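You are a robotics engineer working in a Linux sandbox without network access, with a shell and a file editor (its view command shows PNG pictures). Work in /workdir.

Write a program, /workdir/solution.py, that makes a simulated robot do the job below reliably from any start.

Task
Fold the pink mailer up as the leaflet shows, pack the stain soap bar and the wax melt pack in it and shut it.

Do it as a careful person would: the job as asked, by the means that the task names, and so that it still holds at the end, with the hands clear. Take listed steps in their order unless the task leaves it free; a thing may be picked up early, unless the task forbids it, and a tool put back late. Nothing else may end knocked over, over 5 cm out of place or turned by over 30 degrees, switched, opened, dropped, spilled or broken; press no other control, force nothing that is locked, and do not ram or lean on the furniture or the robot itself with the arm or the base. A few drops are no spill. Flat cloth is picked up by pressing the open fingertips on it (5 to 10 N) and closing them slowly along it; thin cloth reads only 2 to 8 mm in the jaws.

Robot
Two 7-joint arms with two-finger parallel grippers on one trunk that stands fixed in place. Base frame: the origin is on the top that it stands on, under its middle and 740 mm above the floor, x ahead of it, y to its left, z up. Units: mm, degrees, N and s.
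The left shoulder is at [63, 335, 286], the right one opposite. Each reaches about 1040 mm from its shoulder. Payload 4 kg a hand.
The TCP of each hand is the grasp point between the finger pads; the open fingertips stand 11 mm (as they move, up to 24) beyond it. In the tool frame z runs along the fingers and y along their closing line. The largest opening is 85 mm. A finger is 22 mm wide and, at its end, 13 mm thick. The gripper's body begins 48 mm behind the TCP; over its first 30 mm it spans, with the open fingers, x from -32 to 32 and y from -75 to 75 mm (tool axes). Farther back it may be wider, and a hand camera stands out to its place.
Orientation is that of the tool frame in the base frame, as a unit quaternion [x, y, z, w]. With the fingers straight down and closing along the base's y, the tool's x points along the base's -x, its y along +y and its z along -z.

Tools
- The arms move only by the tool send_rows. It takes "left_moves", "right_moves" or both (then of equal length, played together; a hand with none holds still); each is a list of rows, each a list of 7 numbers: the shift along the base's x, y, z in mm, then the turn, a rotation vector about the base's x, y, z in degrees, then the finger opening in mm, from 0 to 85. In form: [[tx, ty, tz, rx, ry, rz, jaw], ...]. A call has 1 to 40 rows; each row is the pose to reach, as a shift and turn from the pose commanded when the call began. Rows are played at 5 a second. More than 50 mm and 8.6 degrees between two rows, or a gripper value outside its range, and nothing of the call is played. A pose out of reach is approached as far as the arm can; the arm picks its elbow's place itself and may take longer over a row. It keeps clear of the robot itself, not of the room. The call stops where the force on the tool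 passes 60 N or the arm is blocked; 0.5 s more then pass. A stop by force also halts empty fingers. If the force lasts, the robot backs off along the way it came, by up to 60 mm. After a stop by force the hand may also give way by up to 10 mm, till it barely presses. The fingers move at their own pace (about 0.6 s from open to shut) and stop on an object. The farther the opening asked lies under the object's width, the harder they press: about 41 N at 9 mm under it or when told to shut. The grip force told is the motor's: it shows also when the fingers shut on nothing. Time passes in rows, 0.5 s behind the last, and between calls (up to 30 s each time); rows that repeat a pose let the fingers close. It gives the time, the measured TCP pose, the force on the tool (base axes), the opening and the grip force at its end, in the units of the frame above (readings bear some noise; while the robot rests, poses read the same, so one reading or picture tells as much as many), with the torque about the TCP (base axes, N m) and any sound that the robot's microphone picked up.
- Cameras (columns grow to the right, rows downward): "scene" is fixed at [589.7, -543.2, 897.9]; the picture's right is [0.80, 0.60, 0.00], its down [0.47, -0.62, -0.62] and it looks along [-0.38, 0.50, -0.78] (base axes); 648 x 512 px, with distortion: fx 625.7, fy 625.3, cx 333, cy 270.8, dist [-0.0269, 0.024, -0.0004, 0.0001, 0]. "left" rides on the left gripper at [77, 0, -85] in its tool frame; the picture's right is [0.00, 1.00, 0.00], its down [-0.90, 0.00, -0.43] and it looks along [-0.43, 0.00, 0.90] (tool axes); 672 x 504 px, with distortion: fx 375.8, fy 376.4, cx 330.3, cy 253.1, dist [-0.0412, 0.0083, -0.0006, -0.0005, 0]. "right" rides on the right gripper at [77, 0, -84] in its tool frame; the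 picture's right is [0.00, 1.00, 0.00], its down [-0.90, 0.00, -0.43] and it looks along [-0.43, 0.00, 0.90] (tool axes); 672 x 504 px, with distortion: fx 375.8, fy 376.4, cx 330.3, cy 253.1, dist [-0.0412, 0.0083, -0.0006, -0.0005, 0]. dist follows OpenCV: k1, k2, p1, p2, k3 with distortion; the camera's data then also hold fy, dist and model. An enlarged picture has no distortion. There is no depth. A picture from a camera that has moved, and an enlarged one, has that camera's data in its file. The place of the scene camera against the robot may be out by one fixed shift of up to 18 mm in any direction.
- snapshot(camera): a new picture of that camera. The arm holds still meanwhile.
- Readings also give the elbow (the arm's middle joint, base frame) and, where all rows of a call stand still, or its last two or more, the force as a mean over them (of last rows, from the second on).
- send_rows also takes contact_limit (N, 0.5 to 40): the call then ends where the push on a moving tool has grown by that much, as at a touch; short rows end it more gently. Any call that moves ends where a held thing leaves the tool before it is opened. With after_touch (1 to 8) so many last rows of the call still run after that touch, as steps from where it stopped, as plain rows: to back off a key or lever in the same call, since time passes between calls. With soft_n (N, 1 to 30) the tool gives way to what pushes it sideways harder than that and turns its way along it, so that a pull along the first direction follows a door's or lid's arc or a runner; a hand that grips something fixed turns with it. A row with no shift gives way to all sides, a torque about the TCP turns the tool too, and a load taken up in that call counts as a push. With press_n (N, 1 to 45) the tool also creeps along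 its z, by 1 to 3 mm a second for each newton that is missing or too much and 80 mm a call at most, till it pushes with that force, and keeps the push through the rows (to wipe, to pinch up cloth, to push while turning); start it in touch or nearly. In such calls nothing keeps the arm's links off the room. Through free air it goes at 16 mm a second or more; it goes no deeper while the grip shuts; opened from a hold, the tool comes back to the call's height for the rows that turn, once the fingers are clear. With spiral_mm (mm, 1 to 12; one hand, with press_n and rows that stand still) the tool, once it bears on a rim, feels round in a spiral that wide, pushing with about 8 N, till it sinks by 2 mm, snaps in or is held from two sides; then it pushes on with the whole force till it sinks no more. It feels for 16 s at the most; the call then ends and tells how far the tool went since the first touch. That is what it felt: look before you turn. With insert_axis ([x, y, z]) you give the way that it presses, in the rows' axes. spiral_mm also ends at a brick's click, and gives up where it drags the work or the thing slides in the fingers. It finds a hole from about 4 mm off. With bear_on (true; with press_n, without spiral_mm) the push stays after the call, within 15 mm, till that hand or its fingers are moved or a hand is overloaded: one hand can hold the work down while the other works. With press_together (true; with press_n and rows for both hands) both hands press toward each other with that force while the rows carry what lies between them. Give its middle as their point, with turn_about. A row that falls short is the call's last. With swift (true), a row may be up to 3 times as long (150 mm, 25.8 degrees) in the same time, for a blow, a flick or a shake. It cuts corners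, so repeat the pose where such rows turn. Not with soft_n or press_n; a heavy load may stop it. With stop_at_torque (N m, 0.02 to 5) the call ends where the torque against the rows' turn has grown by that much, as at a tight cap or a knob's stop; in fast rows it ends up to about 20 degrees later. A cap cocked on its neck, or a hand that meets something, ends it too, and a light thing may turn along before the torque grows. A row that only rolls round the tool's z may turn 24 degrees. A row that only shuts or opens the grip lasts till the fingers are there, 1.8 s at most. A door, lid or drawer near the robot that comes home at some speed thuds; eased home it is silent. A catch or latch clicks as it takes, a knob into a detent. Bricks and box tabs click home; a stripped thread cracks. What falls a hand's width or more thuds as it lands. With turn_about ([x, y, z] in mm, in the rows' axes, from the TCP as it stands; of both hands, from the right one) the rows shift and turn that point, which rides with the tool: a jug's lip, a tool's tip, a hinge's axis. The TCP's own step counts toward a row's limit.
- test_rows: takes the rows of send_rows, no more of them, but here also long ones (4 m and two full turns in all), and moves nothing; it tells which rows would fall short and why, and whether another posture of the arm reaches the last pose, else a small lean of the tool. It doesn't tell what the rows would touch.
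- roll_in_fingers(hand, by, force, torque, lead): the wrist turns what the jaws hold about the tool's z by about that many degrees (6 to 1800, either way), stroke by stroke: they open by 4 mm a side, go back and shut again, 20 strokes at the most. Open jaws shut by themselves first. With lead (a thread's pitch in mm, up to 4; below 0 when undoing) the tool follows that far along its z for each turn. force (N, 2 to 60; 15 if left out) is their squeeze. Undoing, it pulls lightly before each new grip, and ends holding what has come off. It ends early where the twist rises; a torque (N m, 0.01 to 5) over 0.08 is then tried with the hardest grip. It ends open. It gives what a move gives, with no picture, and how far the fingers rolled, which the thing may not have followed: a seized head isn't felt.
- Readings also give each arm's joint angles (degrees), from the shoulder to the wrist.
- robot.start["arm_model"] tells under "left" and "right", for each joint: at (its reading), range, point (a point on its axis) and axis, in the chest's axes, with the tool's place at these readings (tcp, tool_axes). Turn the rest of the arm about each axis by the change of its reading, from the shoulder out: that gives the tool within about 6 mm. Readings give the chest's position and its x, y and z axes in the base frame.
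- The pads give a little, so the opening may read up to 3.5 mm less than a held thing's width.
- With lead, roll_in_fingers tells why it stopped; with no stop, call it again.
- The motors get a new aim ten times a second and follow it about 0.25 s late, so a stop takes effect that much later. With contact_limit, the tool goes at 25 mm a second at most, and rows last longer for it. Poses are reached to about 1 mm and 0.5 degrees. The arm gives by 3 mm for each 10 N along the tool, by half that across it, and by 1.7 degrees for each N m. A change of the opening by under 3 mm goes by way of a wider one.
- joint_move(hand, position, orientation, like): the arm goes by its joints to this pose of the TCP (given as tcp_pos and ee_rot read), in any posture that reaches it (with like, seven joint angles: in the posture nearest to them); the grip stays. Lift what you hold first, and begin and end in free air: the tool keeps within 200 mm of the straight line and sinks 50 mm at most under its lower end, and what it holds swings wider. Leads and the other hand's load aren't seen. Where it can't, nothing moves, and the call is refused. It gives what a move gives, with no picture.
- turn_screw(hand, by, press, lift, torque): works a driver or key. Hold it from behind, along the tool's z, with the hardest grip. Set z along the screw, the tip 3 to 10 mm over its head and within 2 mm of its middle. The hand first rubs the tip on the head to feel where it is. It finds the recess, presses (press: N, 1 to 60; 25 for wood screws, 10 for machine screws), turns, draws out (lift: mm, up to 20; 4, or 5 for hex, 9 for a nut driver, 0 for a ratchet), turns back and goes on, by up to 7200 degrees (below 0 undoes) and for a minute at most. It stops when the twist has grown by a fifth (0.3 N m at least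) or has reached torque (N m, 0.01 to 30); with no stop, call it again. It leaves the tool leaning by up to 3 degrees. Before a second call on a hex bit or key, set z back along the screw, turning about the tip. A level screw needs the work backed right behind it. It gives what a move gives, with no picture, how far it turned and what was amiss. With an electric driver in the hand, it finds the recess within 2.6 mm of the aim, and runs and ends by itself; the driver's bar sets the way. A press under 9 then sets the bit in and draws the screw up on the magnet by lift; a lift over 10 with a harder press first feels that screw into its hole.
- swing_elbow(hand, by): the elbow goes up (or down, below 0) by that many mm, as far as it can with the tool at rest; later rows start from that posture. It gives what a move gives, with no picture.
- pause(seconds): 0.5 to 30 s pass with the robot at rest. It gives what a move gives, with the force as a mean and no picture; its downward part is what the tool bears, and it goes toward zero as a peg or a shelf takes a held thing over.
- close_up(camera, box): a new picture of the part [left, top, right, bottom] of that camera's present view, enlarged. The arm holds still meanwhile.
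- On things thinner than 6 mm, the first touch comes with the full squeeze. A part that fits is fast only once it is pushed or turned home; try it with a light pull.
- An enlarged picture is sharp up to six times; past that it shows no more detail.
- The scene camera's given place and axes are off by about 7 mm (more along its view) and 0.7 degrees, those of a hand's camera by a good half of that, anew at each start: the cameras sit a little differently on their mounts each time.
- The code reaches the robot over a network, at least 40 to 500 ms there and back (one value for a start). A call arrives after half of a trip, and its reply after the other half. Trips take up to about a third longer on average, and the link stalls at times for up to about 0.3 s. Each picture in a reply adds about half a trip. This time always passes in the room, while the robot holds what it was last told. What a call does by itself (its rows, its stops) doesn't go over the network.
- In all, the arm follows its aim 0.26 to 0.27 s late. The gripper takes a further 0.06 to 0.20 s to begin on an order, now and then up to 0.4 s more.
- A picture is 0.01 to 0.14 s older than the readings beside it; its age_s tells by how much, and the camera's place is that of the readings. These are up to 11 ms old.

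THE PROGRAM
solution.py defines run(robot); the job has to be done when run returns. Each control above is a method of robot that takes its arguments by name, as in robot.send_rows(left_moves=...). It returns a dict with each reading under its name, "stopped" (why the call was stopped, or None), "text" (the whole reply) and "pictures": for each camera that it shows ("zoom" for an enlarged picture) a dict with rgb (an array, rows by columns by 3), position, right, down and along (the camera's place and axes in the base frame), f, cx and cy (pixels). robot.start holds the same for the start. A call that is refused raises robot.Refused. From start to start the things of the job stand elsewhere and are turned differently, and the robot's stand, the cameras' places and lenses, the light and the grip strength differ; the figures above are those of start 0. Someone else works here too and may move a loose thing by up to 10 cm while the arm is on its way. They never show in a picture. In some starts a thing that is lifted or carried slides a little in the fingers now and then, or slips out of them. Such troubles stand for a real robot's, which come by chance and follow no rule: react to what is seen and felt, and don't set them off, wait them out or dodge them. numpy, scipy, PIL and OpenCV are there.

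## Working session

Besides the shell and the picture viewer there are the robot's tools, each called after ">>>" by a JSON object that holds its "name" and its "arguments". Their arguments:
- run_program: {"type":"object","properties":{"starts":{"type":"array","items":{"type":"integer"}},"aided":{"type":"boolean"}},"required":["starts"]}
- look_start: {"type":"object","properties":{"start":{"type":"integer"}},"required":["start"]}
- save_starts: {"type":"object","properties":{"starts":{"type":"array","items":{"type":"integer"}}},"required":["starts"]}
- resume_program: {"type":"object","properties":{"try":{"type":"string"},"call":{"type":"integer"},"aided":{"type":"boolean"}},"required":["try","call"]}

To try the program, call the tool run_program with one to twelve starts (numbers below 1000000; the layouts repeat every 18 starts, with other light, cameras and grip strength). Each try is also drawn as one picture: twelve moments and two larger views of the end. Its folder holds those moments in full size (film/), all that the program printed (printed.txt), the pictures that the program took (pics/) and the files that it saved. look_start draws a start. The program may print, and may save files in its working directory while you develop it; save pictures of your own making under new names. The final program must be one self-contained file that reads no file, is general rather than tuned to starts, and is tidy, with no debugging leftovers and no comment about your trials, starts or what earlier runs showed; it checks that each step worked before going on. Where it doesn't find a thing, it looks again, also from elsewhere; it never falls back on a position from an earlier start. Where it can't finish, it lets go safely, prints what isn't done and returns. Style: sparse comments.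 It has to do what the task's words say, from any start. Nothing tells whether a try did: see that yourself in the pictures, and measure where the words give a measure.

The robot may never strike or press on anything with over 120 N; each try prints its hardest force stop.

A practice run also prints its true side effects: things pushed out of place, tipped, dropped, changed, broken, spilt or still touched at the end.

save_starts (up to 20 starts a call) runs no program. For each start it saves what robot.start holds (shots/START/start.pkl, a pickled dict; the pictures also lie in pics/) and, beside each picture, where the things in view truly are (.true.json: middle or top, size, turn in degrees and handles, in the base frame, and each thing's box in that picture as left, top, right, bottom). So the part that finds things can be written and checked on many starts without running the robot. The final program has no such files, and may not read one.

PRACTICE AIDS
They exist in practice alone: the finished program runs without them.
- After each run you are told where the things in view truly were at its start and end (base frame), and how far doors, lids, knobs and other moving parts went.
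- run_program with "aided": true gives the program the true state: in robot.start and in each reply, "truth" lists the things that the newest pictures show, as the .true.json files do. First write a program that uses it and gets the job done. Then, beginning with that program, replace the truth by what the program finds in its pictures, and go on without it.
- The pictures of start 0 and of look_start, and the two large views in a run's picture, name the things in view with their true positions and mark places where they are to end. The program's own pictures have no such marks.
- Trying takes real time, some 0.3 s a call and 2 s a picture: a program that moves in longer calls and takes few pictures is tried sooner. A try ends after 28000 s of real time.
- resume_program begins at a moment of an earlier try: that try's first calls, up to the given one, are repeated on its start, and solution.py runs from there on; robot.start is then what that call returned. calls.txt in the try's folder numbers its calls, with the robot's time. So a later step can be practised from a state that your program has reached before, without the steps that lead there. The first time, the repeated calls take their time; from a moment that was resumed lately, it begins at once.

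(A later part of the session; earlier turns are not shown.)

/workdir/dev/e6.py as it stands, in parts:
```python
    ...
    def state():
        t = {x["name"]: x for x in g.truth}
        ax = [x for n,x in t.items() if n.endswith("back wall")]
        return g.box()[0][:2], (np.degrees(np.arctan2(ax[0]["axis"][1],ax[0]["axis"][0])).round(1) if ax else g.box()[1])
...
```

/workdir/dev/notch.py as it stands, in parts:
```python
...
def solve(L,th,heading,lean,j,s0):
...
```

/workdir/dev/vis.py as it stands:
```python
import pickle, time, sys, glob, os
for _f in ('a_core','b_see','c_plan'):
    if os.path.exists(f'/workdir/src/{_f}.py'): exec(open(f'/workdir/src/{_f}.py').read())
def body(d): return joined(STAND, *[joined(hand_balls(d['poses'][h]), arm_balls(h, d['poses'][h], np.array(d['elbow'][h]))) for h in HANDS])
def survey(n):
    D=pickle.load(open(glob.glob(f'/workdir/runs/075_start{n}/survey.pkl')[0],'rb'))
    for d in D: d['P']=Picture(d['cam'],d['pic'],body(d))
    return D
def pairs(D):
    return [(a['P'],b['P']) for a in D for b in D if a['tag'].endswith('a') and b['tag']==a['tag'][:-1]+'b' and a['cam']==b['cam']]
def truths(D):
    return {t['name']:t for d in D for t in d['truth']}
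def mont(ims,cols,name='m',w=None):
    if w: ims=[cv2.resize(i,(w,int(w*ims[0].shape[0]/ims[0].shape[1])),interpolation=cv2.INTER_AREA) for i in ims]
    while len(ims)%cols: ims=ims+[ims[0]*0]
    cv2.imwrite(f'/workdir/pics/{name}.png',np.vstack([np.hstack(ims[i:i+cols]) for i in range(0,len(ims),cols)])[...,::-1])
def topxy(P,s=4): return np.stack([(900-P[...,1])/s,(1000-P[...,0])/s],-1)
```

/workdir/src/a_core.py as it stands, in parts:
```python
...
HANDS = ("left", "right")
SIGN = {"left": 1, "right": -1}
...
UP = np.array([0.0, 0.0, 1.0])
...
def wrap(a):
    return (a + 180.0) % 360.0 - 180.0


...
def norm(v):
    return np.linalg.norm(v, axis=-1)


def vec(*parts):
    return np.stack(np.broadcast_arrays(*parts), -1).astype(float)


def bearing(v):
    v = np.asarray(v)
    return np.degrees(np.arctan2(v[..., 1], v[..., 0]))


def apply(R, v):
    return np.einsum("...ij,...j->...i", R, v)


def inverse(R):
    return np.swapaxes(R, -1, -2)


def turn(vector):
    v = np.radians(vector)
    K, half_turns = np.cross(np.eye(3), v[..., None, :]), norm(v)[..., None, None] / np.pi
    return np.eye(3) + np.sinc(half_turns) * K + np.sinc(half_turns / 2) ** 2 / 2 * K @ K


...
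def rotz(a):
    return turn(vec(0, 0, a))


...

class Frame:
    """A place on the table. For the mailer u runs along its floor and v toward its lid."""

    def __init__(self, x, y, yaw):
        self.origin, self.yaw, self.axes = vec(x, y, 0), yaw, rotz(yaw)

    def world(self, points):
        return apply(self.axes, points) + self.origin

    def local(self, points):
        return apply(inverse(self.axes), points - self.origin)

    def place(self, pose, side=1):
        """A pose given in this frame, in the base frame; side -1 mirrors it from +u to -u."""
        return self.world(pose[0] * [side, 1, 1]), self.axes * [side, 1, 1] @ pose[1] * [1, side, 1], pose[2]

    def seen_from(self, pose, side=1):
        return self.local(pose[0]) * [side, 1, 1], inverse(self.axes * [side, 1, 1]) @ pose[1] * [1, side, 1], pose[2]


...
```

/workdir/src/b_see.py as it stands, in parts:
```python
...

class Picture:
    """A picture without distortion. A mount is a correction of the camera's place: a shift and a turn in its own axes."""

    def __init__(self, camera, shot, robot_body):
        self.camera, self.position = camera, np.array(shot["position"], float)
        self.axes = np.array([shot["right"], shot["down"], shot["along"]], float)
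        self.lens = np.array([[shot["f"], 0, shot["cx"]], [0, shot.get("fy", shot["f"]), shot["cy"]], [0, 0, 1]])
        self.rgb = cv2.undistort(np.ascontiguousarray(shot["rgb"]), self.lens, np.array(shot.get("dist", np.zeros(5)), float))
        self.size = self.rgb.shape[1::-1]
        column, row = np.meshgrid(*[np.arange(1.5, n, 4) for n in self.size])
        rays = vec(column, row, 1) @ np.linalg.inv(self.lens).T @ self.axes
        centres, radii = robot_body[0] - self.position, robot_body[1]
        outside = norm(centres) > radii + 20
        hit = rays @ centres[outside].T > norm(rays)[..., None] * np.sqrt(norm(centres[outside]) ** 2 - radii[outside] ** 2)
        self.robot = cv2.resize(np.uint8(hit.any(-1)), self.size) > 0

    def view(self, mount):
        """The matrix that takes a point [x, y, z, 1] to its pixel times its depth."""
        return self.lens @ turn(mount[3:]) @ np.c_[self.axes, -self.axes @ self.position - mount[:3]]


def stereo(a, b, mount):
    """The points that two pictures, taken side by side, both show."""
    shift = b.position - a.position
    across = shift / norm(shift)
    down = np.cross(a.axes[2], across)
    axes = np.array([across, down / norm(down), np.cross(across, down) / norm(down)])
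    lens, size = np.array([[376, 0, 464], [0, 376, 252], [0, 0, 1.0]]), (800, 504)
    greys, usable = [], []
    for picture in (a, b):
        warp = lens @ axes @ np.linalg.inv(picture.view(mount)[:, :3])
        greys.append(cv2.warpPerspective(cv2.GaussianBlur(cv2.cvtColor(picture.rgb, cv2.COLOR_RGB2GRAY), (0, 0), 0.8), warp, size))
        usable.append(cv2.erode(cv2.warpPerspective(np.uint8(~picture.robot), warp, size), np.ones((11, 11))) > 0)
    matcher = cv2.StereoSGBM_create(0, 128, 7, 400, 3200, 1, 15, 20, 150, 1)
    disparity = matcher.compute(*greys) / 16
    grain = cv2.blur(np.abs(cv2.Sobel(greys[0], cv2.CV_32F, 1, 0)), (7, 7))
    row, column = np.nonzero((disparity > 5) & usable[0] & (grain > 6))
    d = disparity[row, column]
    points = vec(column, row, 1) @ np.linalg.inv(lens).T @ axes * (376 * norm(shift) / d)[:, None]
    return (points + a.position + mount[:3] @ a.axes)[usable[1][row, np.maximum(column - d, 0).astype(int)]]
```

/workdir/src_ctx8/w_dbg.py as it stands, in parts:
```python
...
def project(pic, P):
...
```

View /workdir/pics/m.png

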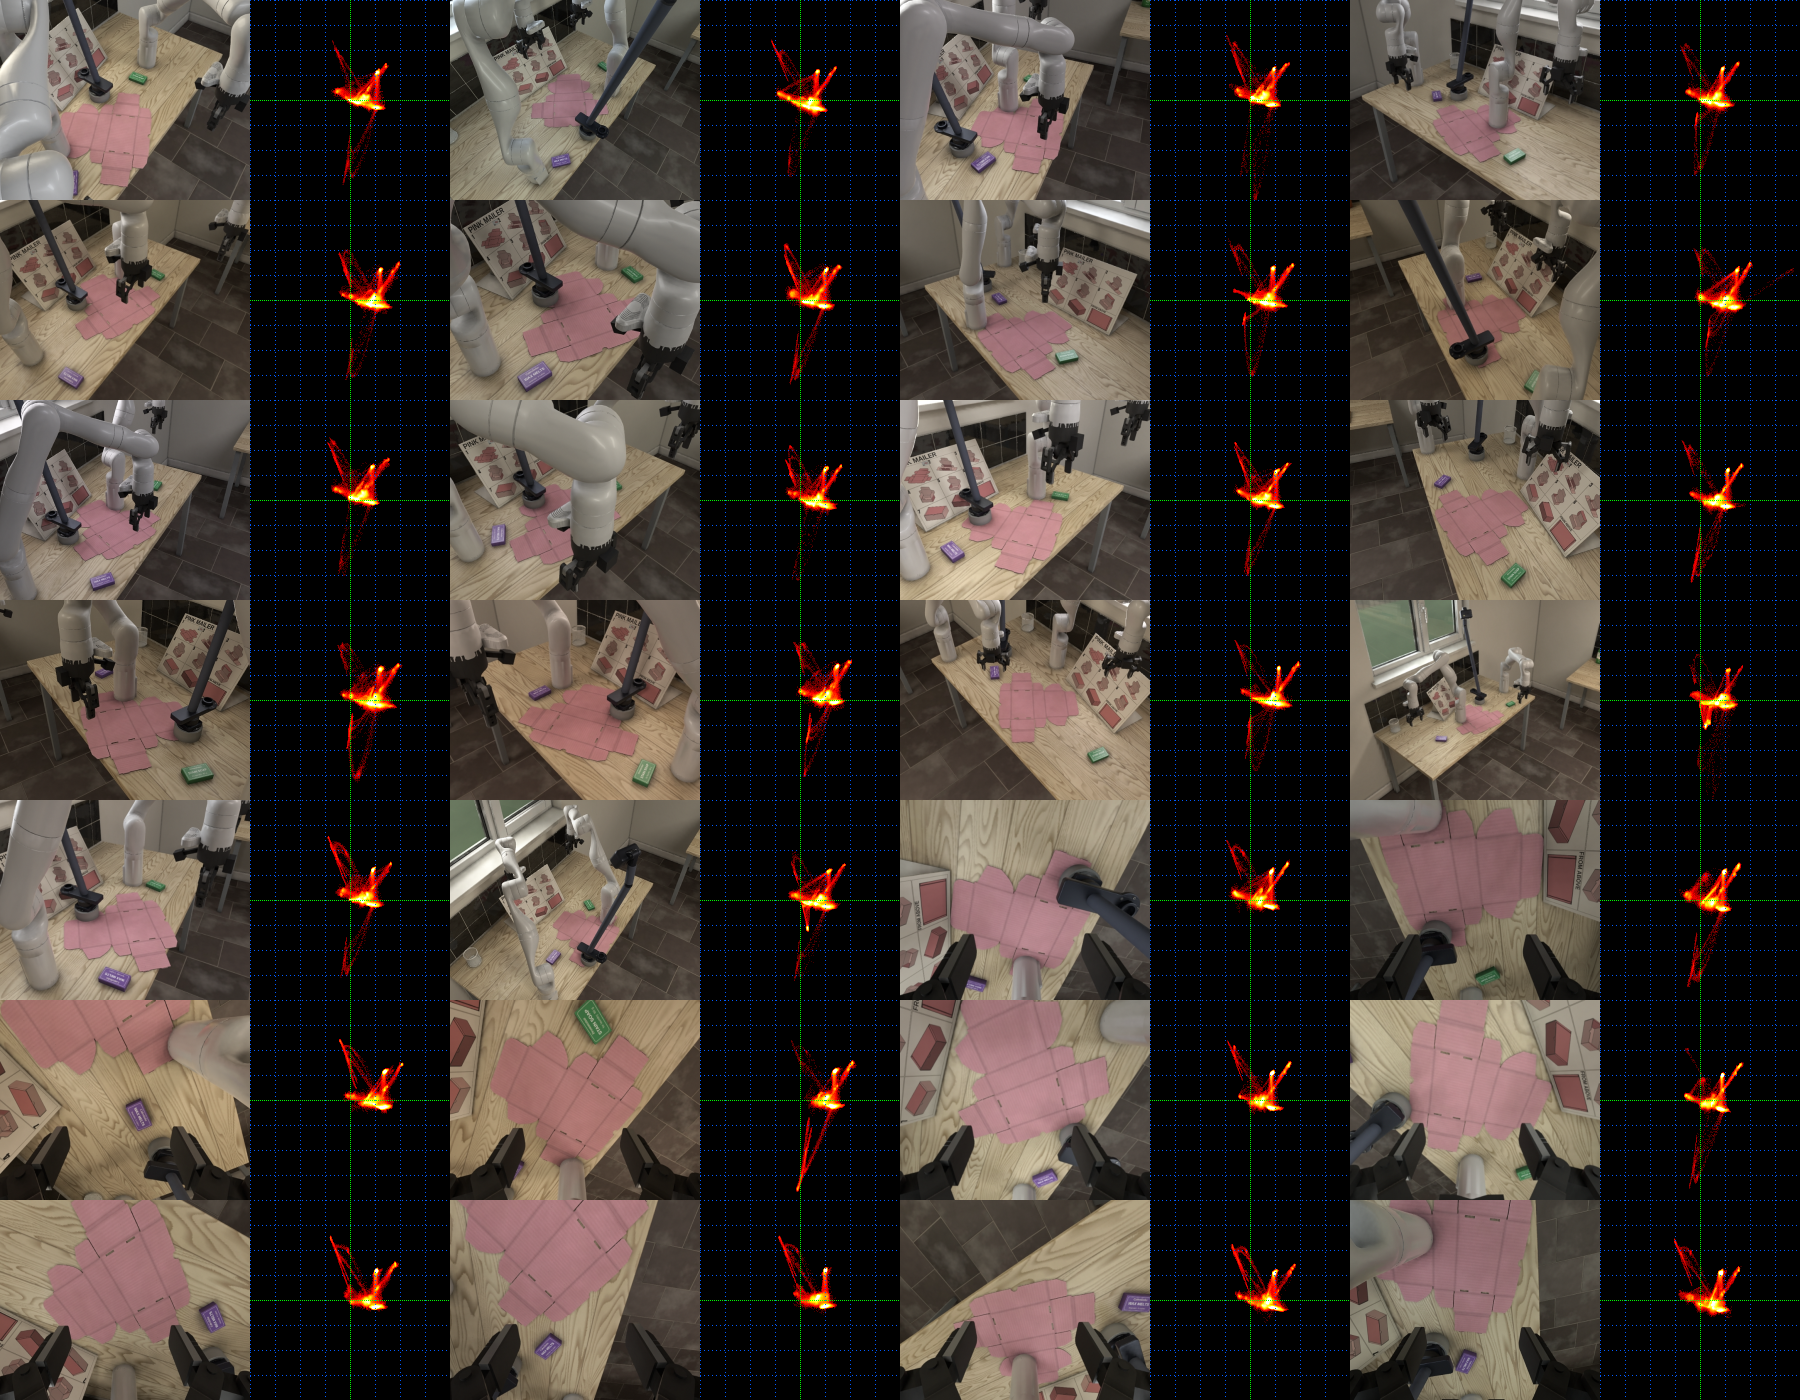

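```bash
cd /workdir; python3 - <<'E'
s=open('src/a_core.py').read()
s=s.replace('''class Frame:
''','''def search(cost, start, spread, rounds=12, count=60):
    """A point near start where cost, which takes many points at once, is low."""
    chance, best = np.random.default_rng(0), np.array(start, float)
    least, share = cost(best[None])[0], max(0.3, 2 / max(np.count_nonzero(spread), 1))
    for scale in np.geomspace(1, 0.08, rounds):
        steps = scale * np.asarray(spread) * chance.normal(size=(count, len(best))) * (chance.random((count, len(best))) < share)
        steps = np.cumsum(steps[np.argsort(cost(best + steps))[:4]], 0)
        costs = cost(best + steps)
        if costs.min() < least:
            best, least = best + steps[costs.argmin()], costs.min()
    return best, least


class Frame:
''',1)
open('src/a_core.py','w').write(s)
s=open('src/b_see.py').read()
s=s.replace('''class Picture:
''','''CAMERAS = (*HANDS, "scene")
MOUNT_ERROR = np.array([[4] * 3 + [0.4] * 3] * 2 + [[11] * 3 + [0.7] * 3])
# A colour's weights on red, green and blue, and the least that they give for it at a brightness of one.
COLOURS = {"pink": ((1, -2, 1), 0.058), "green": ((-1.3, 2, -0.7), 0.04), "purple": ((0, -2, 2), 0.095)}


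class Picture:
''',1)
s=s.replace('''    def view(self, mount):
        """The matrix that takes a point [x, y, z, 1] to its pixel times its depth."""
        return self.lens @ turn(mount[3:]) @ np.c_[self.axes, -self.axes @ self.position - mount[:3]]
''','''    def project(self, points, mount):
        """The pixels of these points and their depths."""
        seen = ((points - self.position) @ self.axes.T - mount[..., None, :3]) @ inverse(turn(mount[..., 3:]))
        depth = np.maximum(seen[..., 2], 10)
        return seen[..., :2] / depth[..., None] * self.lens.diagonal()[:2] + self.lens[:2, 2], depth

    def field(self, colour):
        """Above zero where the picture has this colour, below where it has not, and NaN where that is hidden."""
        if colour not in self.fields:
            rgb = cv2.GaussianBlur(np.float32(self.rgb), (0, 0), 0.9)
            excess = {name: rgb @ np.float32(weights) - least * (rgb.sum(-1) + 30) for name, (weights, least) in COLOURS.items()}
            tint = rgb @ np.float32(COLOURS[colour][0])
            field, hidden = np.minimum(excess[colour], tint - 0.45 * cv2.dilate(tint, np.ones((5, 5)))), self.robot
            if colour == "pink":
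                goods = cv2.morphologyEx(np.uint8((excess["green"] > 8) | (excess["purple"] > 0)), cv2.MORPH_OPEN, np.ones((3, 3)))
                hidden = hidden | (cv2.dilate(goods, np.ones((9, 9))) > 0)
            else:
                field = np.where(ndimage.binary_fill_holes(field > 0), np.abs(field), field)
                hidden = hidden & (field <= 0)
            self.fields[colour] = np.float32(np.where(hidden, np.nan, field))
        return self.fields[colour]
''')
s=s.replace('''        self.size = self.rgb.shape[1::-1]
''','''        self.size, self.fields = self.rgb.shape[1::-1], {}
''')
s=s.replace("np.linalg.inv(picture.view(mount)[:, :3])","np.linalg.inv(picture.lens @ turn(mount[3:]) @ picture.axes)")
s=s.replace("hit = rays @ centres[outside].T > norm(rays)[..., None] * np.sqrt(norm(centres[outside]) ** 2 - radii[outside] ** 2)","hit = rays @ centres[outside].T > norm(rays)[..., None] * np.sqrt(norm(centres[outside]) ** 2 - radii[outside] ** 2)")
s+='''

def sample(image, pixels):
    return cv2.remap(image, np.float32(pixels), None, cv2.INTER_LINEAR, borderValue=np.nan)


class Thing:
    """Hinged panels on the table. Its state is x, y, yaw and then the angle of each panel but the first.

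    A panel is (name, parent, a point of its hinge, the hinge's axis, its outline when all lie flat).
    """

    def __init__(self, name, colour, panels, thickness):
        self.name, self.colour, self.panels, self.thickness = name, colour, panels, thickness
        self.index = {panel[0]: k + 2 for k, panel in enumerate(panels)}
        self.state = np.zeros(len(panels) + 2)
        points, outward, owner = [], [], []
        for k, panel in enumerate(panels):
            corners = vec(*np.transpose(panel[4]), 0)
            way = np.sign(cv2.contourArea(np.float32(panel[4]), True))
            for a, b in zip(corners, np.roll(corners, -1, 0)):
                shares = np.linspace(0, 1, int(norm(b - a) / 7) + 2)[:-1]
                points += [a + (b - a) * t for t in shares]
                outward += [np.cross(b - a, UP) * way / norm(b - a) * (t > 0) for t in shares]
                owner += [k] * len(shares)
        self.points, self.outward, self.owner = np.array(points), np.array(outward), np.array(owner)

    @property
    def frame(self):
        return Frame(*self.state[:3])

    def __getitem__(self, panel):
        return self.state[self.index[panel]]

    def per_panel(self, values, base):
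        """A copy of base with new values for the panels whose names end in the given words."""
        base = np.array(base, float)
        for (words, value), (name, k) in product(values.items(), self.index.items()):
            if name.endswith(words):
                base[k] = value
        return base

    def placed(self, states):
        """The rotation and the shift of each panel."""
        placed = {self.panels[0][0]: (rotz(states[..., 2]), vec(states[..., 0], states[..., 1], self.thickness / 2))}
        for name, parent, point, axis, _ in self.panels[1:]:
            R0, t0 = placed[parent]
            R = R0 @ turn(states[..., self.index[name], None] * vec(*axis, 0))
            placed[name] = R, t0 + apply(R0 - R, vec(*point, 0))
        return np.stack([R for R, _ in placed.values()], -3), np.stack([t for _, t in placed.values()], -2)

    def outline(self, states, eye=None, which=slice(None), out=0):
        """Points along the panels' edges, on the faces toward the eye."""
        R, t = self.placed(states)
        if eye is not None:
            t = t + R[..., 2] * self.thickness / 2 * np.sign(((eye - t) * R[..., 2]).sum(-1))[..., None]
        return apply(R[..., self.owner[which], :, :], (self.points + out * self.outward)[which]) + t[..., self.owner[which], :]

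    def paint(self, pixels, size, which=slice(None)):
        mask = np.zeros(size[::-1], np.uint8)
        for polygon in np.split(np.int32(pixels * 8), np.flatnonzero(np.diff(self.owner[which])) + 1):
            cv2.fillPoly(mask, [polygon], 1, shift=3)
        return mask


def mailer_panels():
    def across(half, near, far, *middle):
        side = [(half, near), (half, far), *middle]
        return side + [(-u, v) for u, v in side[::-1]]

    def along(*side):
        return [*side, *[(u, -v) for u, v in side[::-1]]]

    ear = [(94.6, 62), (149, 62), (149, 102), (125, 116), (94.6, 117.5)]
    wing = [(87.5, 124), (110, 135), (125, 151), (140, 170), (140, 211), (87.5, 229)]
    panels = [("floor", None, None, None, across(98, -59, 59)),
              ("front", "floor", (0, -59), (-1, 0), across(94.6, -59, -121, (10, -121), (6, -113))),
              ("back", "floor", (0, 59), (1, 0), across(94.6, 59, 121)),
              ("lid", "back", (0, 121), (1, 0), across(87.5, 121, 236)),
              ("flap", "lid", (0, 236), (1, 0), across(82, 236, 275, (76, 288), (64, 293)))]
    for hand, s in SIGN.items():
        for name, parent, u, outline in (
                ("front ear", "front", 94.6, [(u, -v) for u, v in ear]), ("back ear", "back", 94.6, ear), ("wing", "lid", 87.5, wing),
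                ("outer", "floor", 98, along((98, 60), (161, 60))), ("top", hand + " outer", 161, along((161, 58), (168, 58))),
                ("inner", hand + " top", 168, along((168, 56), (228, 53)))):
            panels.append((f"{hand} {name}", parent, (s * u, 0), (0, -s), [(s * u, v) for u, v in outline]))
    return panels


def block(name, colour, length, width, height):
    a, b = length / 2, width / 2
    panels = [("floor", None, None, None, [(a, b), (-a, b), (-a, -b), (a, -b)])]
    for s in (1, -1):
        panels += [(f"{s} side", "floor", (0, s * b), (s, 0), [(a, s * b), (a, s * (b + height)), (-a, s * (b + height)), (-a, s * b)]),
                   (f"{s} end", "floor", (s * a, 0), (0, -s), [(s * a, b), (s * (a + height), b), (s * (a + height), -b), (s * a, -b)])]
    thing = Thing(name, colour, panels, 0)
    thing.state[3:] = 90
    return thing


class Eyes:
    """Fits things to pictures."""

    def __init__(self):
        self.mounts = np.zeros((3, 6))

    def mount(self, picture):
        return self.mounts[CAMERAS.index(picture.camera)]

    def spot(self, thing, pictures):
        """Puts a thing that lies flat where the pictures, laid on the table, show it best."""
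        y, x = np.meshgrid(np.arange(-900, 900, 5.0), np.arange(-300, 1000, 5.0))
        points = thing.outline(np.r_[0, 0, 0, thing.state[3:]])
        votes, reach = np.zeros(x.shape, np.float32), int(norm(points).max() / 5) + 1
        for picture in pictures:
            pixels = picture.project(vec(x, y, points[:, 2].max() * 0.7), self.mount(picture))[0]
            votes += np.nan_to_num(np.where(pixels[..., 0] > 0, 0.3, 0) + np.sign(sample(picture.field(thing.colour), pixels)))
        found = []
        for yaw in range(0, 360, 5):
            mask = thing.paint((points @ rotz(yaw).T)[:, 1::-1] / 5 + reach, (2 * reach + 1,) * 2)
            _, score, _, at = cv2.minMaxLoc(cv2.filter2D(np.clip(votes, -1, 2), -1, np.float32(mask) / mask.sum(), borderType=0))
            found.append((score, x[at[::-1]], y[at[::-1]], yaw))
        thing.state[:3] = max(found)[1:]

    def match(self, thing, pictures, doubt):
        """Shifts and folds the thing till it covers what has its colour."""
        expected, corners, views = thing.state.copy(), ~thing.outward.any(1) | (np.arange(len(thing.owner)) % 5 == 0), []
        for picture in pictures:
            votes = np.nan_to_num(np.sign(picture.field(thing.colour)))
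            patch = (4 * np.clip(norm(picture.position - thing.frame.origin), 200, 700) / picture.lens[0, 0]) ** 2
            views.append((picture, cv2.resize(votes, None, fx=0.25, fy=0.25, interpolation=cv2.INTER_AREA) * patch / 150))

        def cost(states):
            costs, points = np.log1p(((states - expected) / (doubt + 1e-6)) ** 2).sum(-1), thing.outline(states, which=corners)
            for picture, votes in views:
                for k, pixels in enumerate(picture.project(points, self.mount(picture))[0]):
                    costs[k] -= np.vdot(votes, thing.paint((pixels - 1.5) / 4, votes.shape[::-1], corners))
            return costs

        thing.state = search(cost, expected, 2 * doubt, 9, 14 + 4 * np.count_nonzero(doubt))[0]

    def edges(self, thing, picture, reach):
        """For the thing's outline in this picture: its points, their normals, their pixels per mm, and how far out an edge is."""
        mount, field = self.mount(picture), picture.field(thing.colour)
        pixels, depth = picture.project(thing.outline(thing.state, picture.position), mount)
        along = np.roll(pixels, -1, 0) - np.roll(pixels, 1, 0)
        normals = along[:, ::-1] * [1, -1]
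        normals *= np.sign((normals * (picture.project(thing.outline(thing.state, picture.position, out=1), mount)[0] - pixels)).sum(1))[:, None]
        normals /= norm(normals)[:, None] + 1e-9
        beside = pixels[:, None] + normals[:, None] * np.array([2, 4, 7])[:, None]
        bare = sample(np.float32(thing.paint(pixels, picture.size)), beside).max(1) < 0.5
        shown = np.isfinite(sample(field, pixels[:, None] + normals[:, None] * np.array([-4, 0, 4])[:, None])).all(1)
        which = np.flatnonzero(bare & shown & thing.outward.any(1) & (depth > 60))
        if not len(which):
            return None
        scale, steps = picture.lens[0, 0] / depth[which], np.arange(-40, 41)
        profile = sample(field, pixels[which, None] + normals[which, None] * steps[:, None])
        inside, outside = profile > 0, profile <= 0
        crossing = inside[:, :-5] & inside[:, 2:-3] & outside[:, 3:-2] & outside[:, 4:-1]
        with np.errstate(divide="ignore", invalid="ignore"):
            offsets = np.where(crossing, steps[2:-3] + profile[:, 2:-3] / (profile[:, 2:-3] - profile[:, 3:-2]), np.inf)
        offset = offsets[np.arange(len(which)), np.abs(offsets).argmin(1)]
        return which, normals[which], scale, np.where(np.abs(offset) < reach * scale + 2, offset, np.inf)

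    def refine(self, thing, pictures, doubt, calibrate=False):
        """Draws the outline onto the edges. Gives the share of it that lies on an edge, and the doubt left in each value."""
        count = len(thing.state)
        expected, doubt = np.r_[thing.state, 0 * self.mounts.ravel()], np.r_[doubt, calibrate * MOUNT_ERROR.ravel()]
        free, left = np.flatnonzero(doubt), doubt.copy()
        for reach in (22, 16, 11) * calibrate + (12, 8, 5, 4, 3, 3):
            values = np.r_[thing.state, self.mounts.ravel()]
            nudged = values + np.r_[[0 * values], 0.05 * np.eye(len(values))[free]]
            normal, pull, hits = np.diag(doubt[free] ** -2.0), (expected - values)[free] / doubt[free] ** 2, [[False]]
            for picture in pictures:
                edges = self.edges(thing, picture, reach)
                if edges:
                    which, normals, scale, offset = edges
                    mounts = nudged[:, count:].reshape(-1, 3, 6)[:, CAMERAS.index(picture.camera)]
                    pixels = picture.project(thing.outline(nudged[:, :count], picture.position, which), mounts)[0]
                    slope = ((pixels[1:] - pixels[0]) * normals).sum(-1) / 0.05
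                    weight = 1 / (1 + (offset / (reach * scale / 3 + 0.7)) ** 2) / (6 + 3 * scale ** 2)
                    normal += slope * weight @ slope.T
                    pull += slope @ (weight * np.nan_to_num(offset, posinf=0))
                    hits.append(np.isfinite(offset))
            values[free] += np.linalg.solve(normal, pull)
            thing.state, self.mounts = values[:count], values[count:].reshape(3, 6)
        left[free] = np.sqrt(np.linalg.inv(normal).diagonal())
        return np.concatenate(hits).mean(), left[:count]
'''
open('src/b_see.py','w').write(s)
E
cat >> dev/vis.py <<'E'
def true_frame(T):
    t={k.replace('pink mailer ',''):v for k,v in T.items()}
    known = {"front wall": (0, -59), "back wall": (0, 59), "left outer wall": (-98, 0), "right outer wall": (98, 0)}
    c, yaw = np.array([*t["pink mailer"]["centre"][:2], 0.0]), t["pink mailer"]["yaw"]
    ax = [bearing(t[n]["axis"]) + d for n, d in (("back wall", 0), ("front wall", 180), ("left outer wall", -90), ("right outer wall", 90)) if n in t]
    if ax: yaw = yaw + 0.5 * np.mean(wrap(np.array(ax) - yaw))
    cs = [c] + [np.array([*t[n]["pivot"][:2], 0]) - rotz(yaw) @ np.array([*k, 0]) for n, k in known.items() if n in t]
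    return np.array([*np.mean(cs,0)[:2],yaw])
def err(s,t): return np.r_[Frame(*t[:3]).local(vec(s[0],s[1],0))[:2],wrap(s[2]-t[2])].round(1)
def overlay(E,thing,P,reach=3):
    im=P.rgb.copy(); f=P.field(thing.colour); im[np.isnan(f)]//=2
    px=P.project(thing.outline(thing.state,P.position),E.mount(P))[0]
    for q in px: cv2.circle(im,tuple(np.int32(q)),0,(255,255,255))
    e=E.edges(thing,P,reach)
    if e:
        for k,n,o in zip(e[0],e[1],e[3]): cv2.circle(im,tuple(np.int32(px[k]*8)),14,(0,255,0) if np.isfinite(o) else (0,0,255),-1,shift=3)
    return cv2.resize(im,(672,504))
E
cat > /tmp/t.py <<'E'
exec(open('/workdir/dev/vis.py').read())
np.set_printoptions(suppress=True,linewidth=170,precision=1)
ims=[]
for n in (25,24,19,32,21):
    D=survey(n); T=truths(D); E=Eyes(); M=Thing('mailer','pink',mailer_panels(),3); tf=true_frame(T)
    Ps=[d['P'] for d in D if not d['tag'].endswith('b')]; t=time.time()
    E.spot(M,Ps); e0=err(M.state,tf); t1=time.time()
    q,left=E.refine(M,Ps,M.per_panel({},np.r_[20,20,5,np.zeros(16)]),True)
    print(n,e0,err(M.state,tf),round(q,2),left[:3],round(t1-t,1),round(time.time()-t1,1),E.mounts.ravel())
    for name,col,dims in (('stain soap bar','green',(85,50,19)),('wax melt pack','purple',(90,50,20))):
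        G=block(name,col,*dims); E.spot(G,Ps); tt=np.r_[T[name]['centre'][:2],T[name]['yaw']]; e0=err(G.state,tt); q,left=E.refine(G,Ps,np.r_[10,10,15,0,0,0,0]); print('   ',name,e0,err(G.state,tt),round(q,2))
    ims+=[overlay(E,M,d['P']) for d in D if d['tag'] in('p31','end')]
    pickle.dump((E.mounts,M.state),open(f'/tmp/cal{n}.pkl','wb'))
mont(ims[:9],3,w=560)
E
python3 /tmp/t.py
```

```text
25 [7.  0.4 2.9] [0.6 0.6 0.1] 0.98 [0.2 0.3 0.1] 3.0 3.3 [-4.2 -1.4  8.9  0.1  0.1 -0.2  0.7 -5.4  7.5  0.4 -0.1  0.1 -5.7 -1.8  0.6  0.3 -0.3 -0.7]
    stain soap bar [-2.2 -0.2  3. ] [-0.8 -0.5 -0. ] 1.0
    wax melt pack [ 1.   0.2 -1. ] [-1.6  2.7 -0.3] 0.92
24 [ 3.9 -0.9  2. ] [0.3 1.  0.3] 1.0 [0.2 0.2 0.1] 1.9 1.8 [  1.9   0.8   3.7   0.1  -0.1   0.1  -0.2  -1.   -0.7  -0.4  -0.4   0.   -6.1 -12.2  -1.2  -0.1  -0.1   0.4]
    stain soap bar [  -0.6    3.6 -179. ] [  1.2   0.9 179.6] 0.99
    wax melt pack [   0.8   -0.6 -180. ] [  2.4  -0.9 179.5] 0.96
19 [-3.5 -0.6 -1.7] [-1.2 -0.1 -0. ] 1.0 [0.2 0.2 0.1] 1.8 1.6 [ 0.3  0.4 -0.6  0.2  0.2  0.2  0.8  1.1 -4.5  0.2 -0.   0.1 -1.7 -3.4  4.3  0.1 -0.   0.1]
    stain soap bar [   0.2   -1.  -175. ] [  0.2   0.2 179.2] 0.99
    wax melt pack [-3.3  2.5  3. ] [-3.3 -0.2 -1.4] 0.95
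32 [ 0.7  9.8 -1.2] [0.8 0.4 0.2] 1.0 [0.2 0.1 0.1] 2.9 1.8 [ 3.5  1.1  1.2  0.1  0.1 -0.4  2.   2.4 11.8  0.5  0.3 -0.6 10.6 -0.1 -0.5  0.7 -0.4 -0.1]
    stain soap bar [  -1.3    1.8 -177. ] [   0.4   -1.8 -179.4] 1.0
    wax melt pack [  -1.2   -0.8 -177. ] [  -1.5    0.7 -178.9] 0.84
21 [ 4.2 -1.7 -1.2] [ 0.7 -2.2  0.2] 1.0 [0.2 0.2 0.1] 2.1 1.7 [ -2.1   3.3   1.2   0.5   0.1   0.4   0.5  -3.8  -5.5  -0.   -0.1   0.1  -9.2 -10.6  -3.3   0.1  -0.3   0.3]
    stain soap bar [  -1.9   -0.5 -176. ] [  -1.7    0.5 -179.9] 0.95
    wax melt pack [-9.4 -0.7  1. ] [0.6 0.3 1.1] 0.98
```

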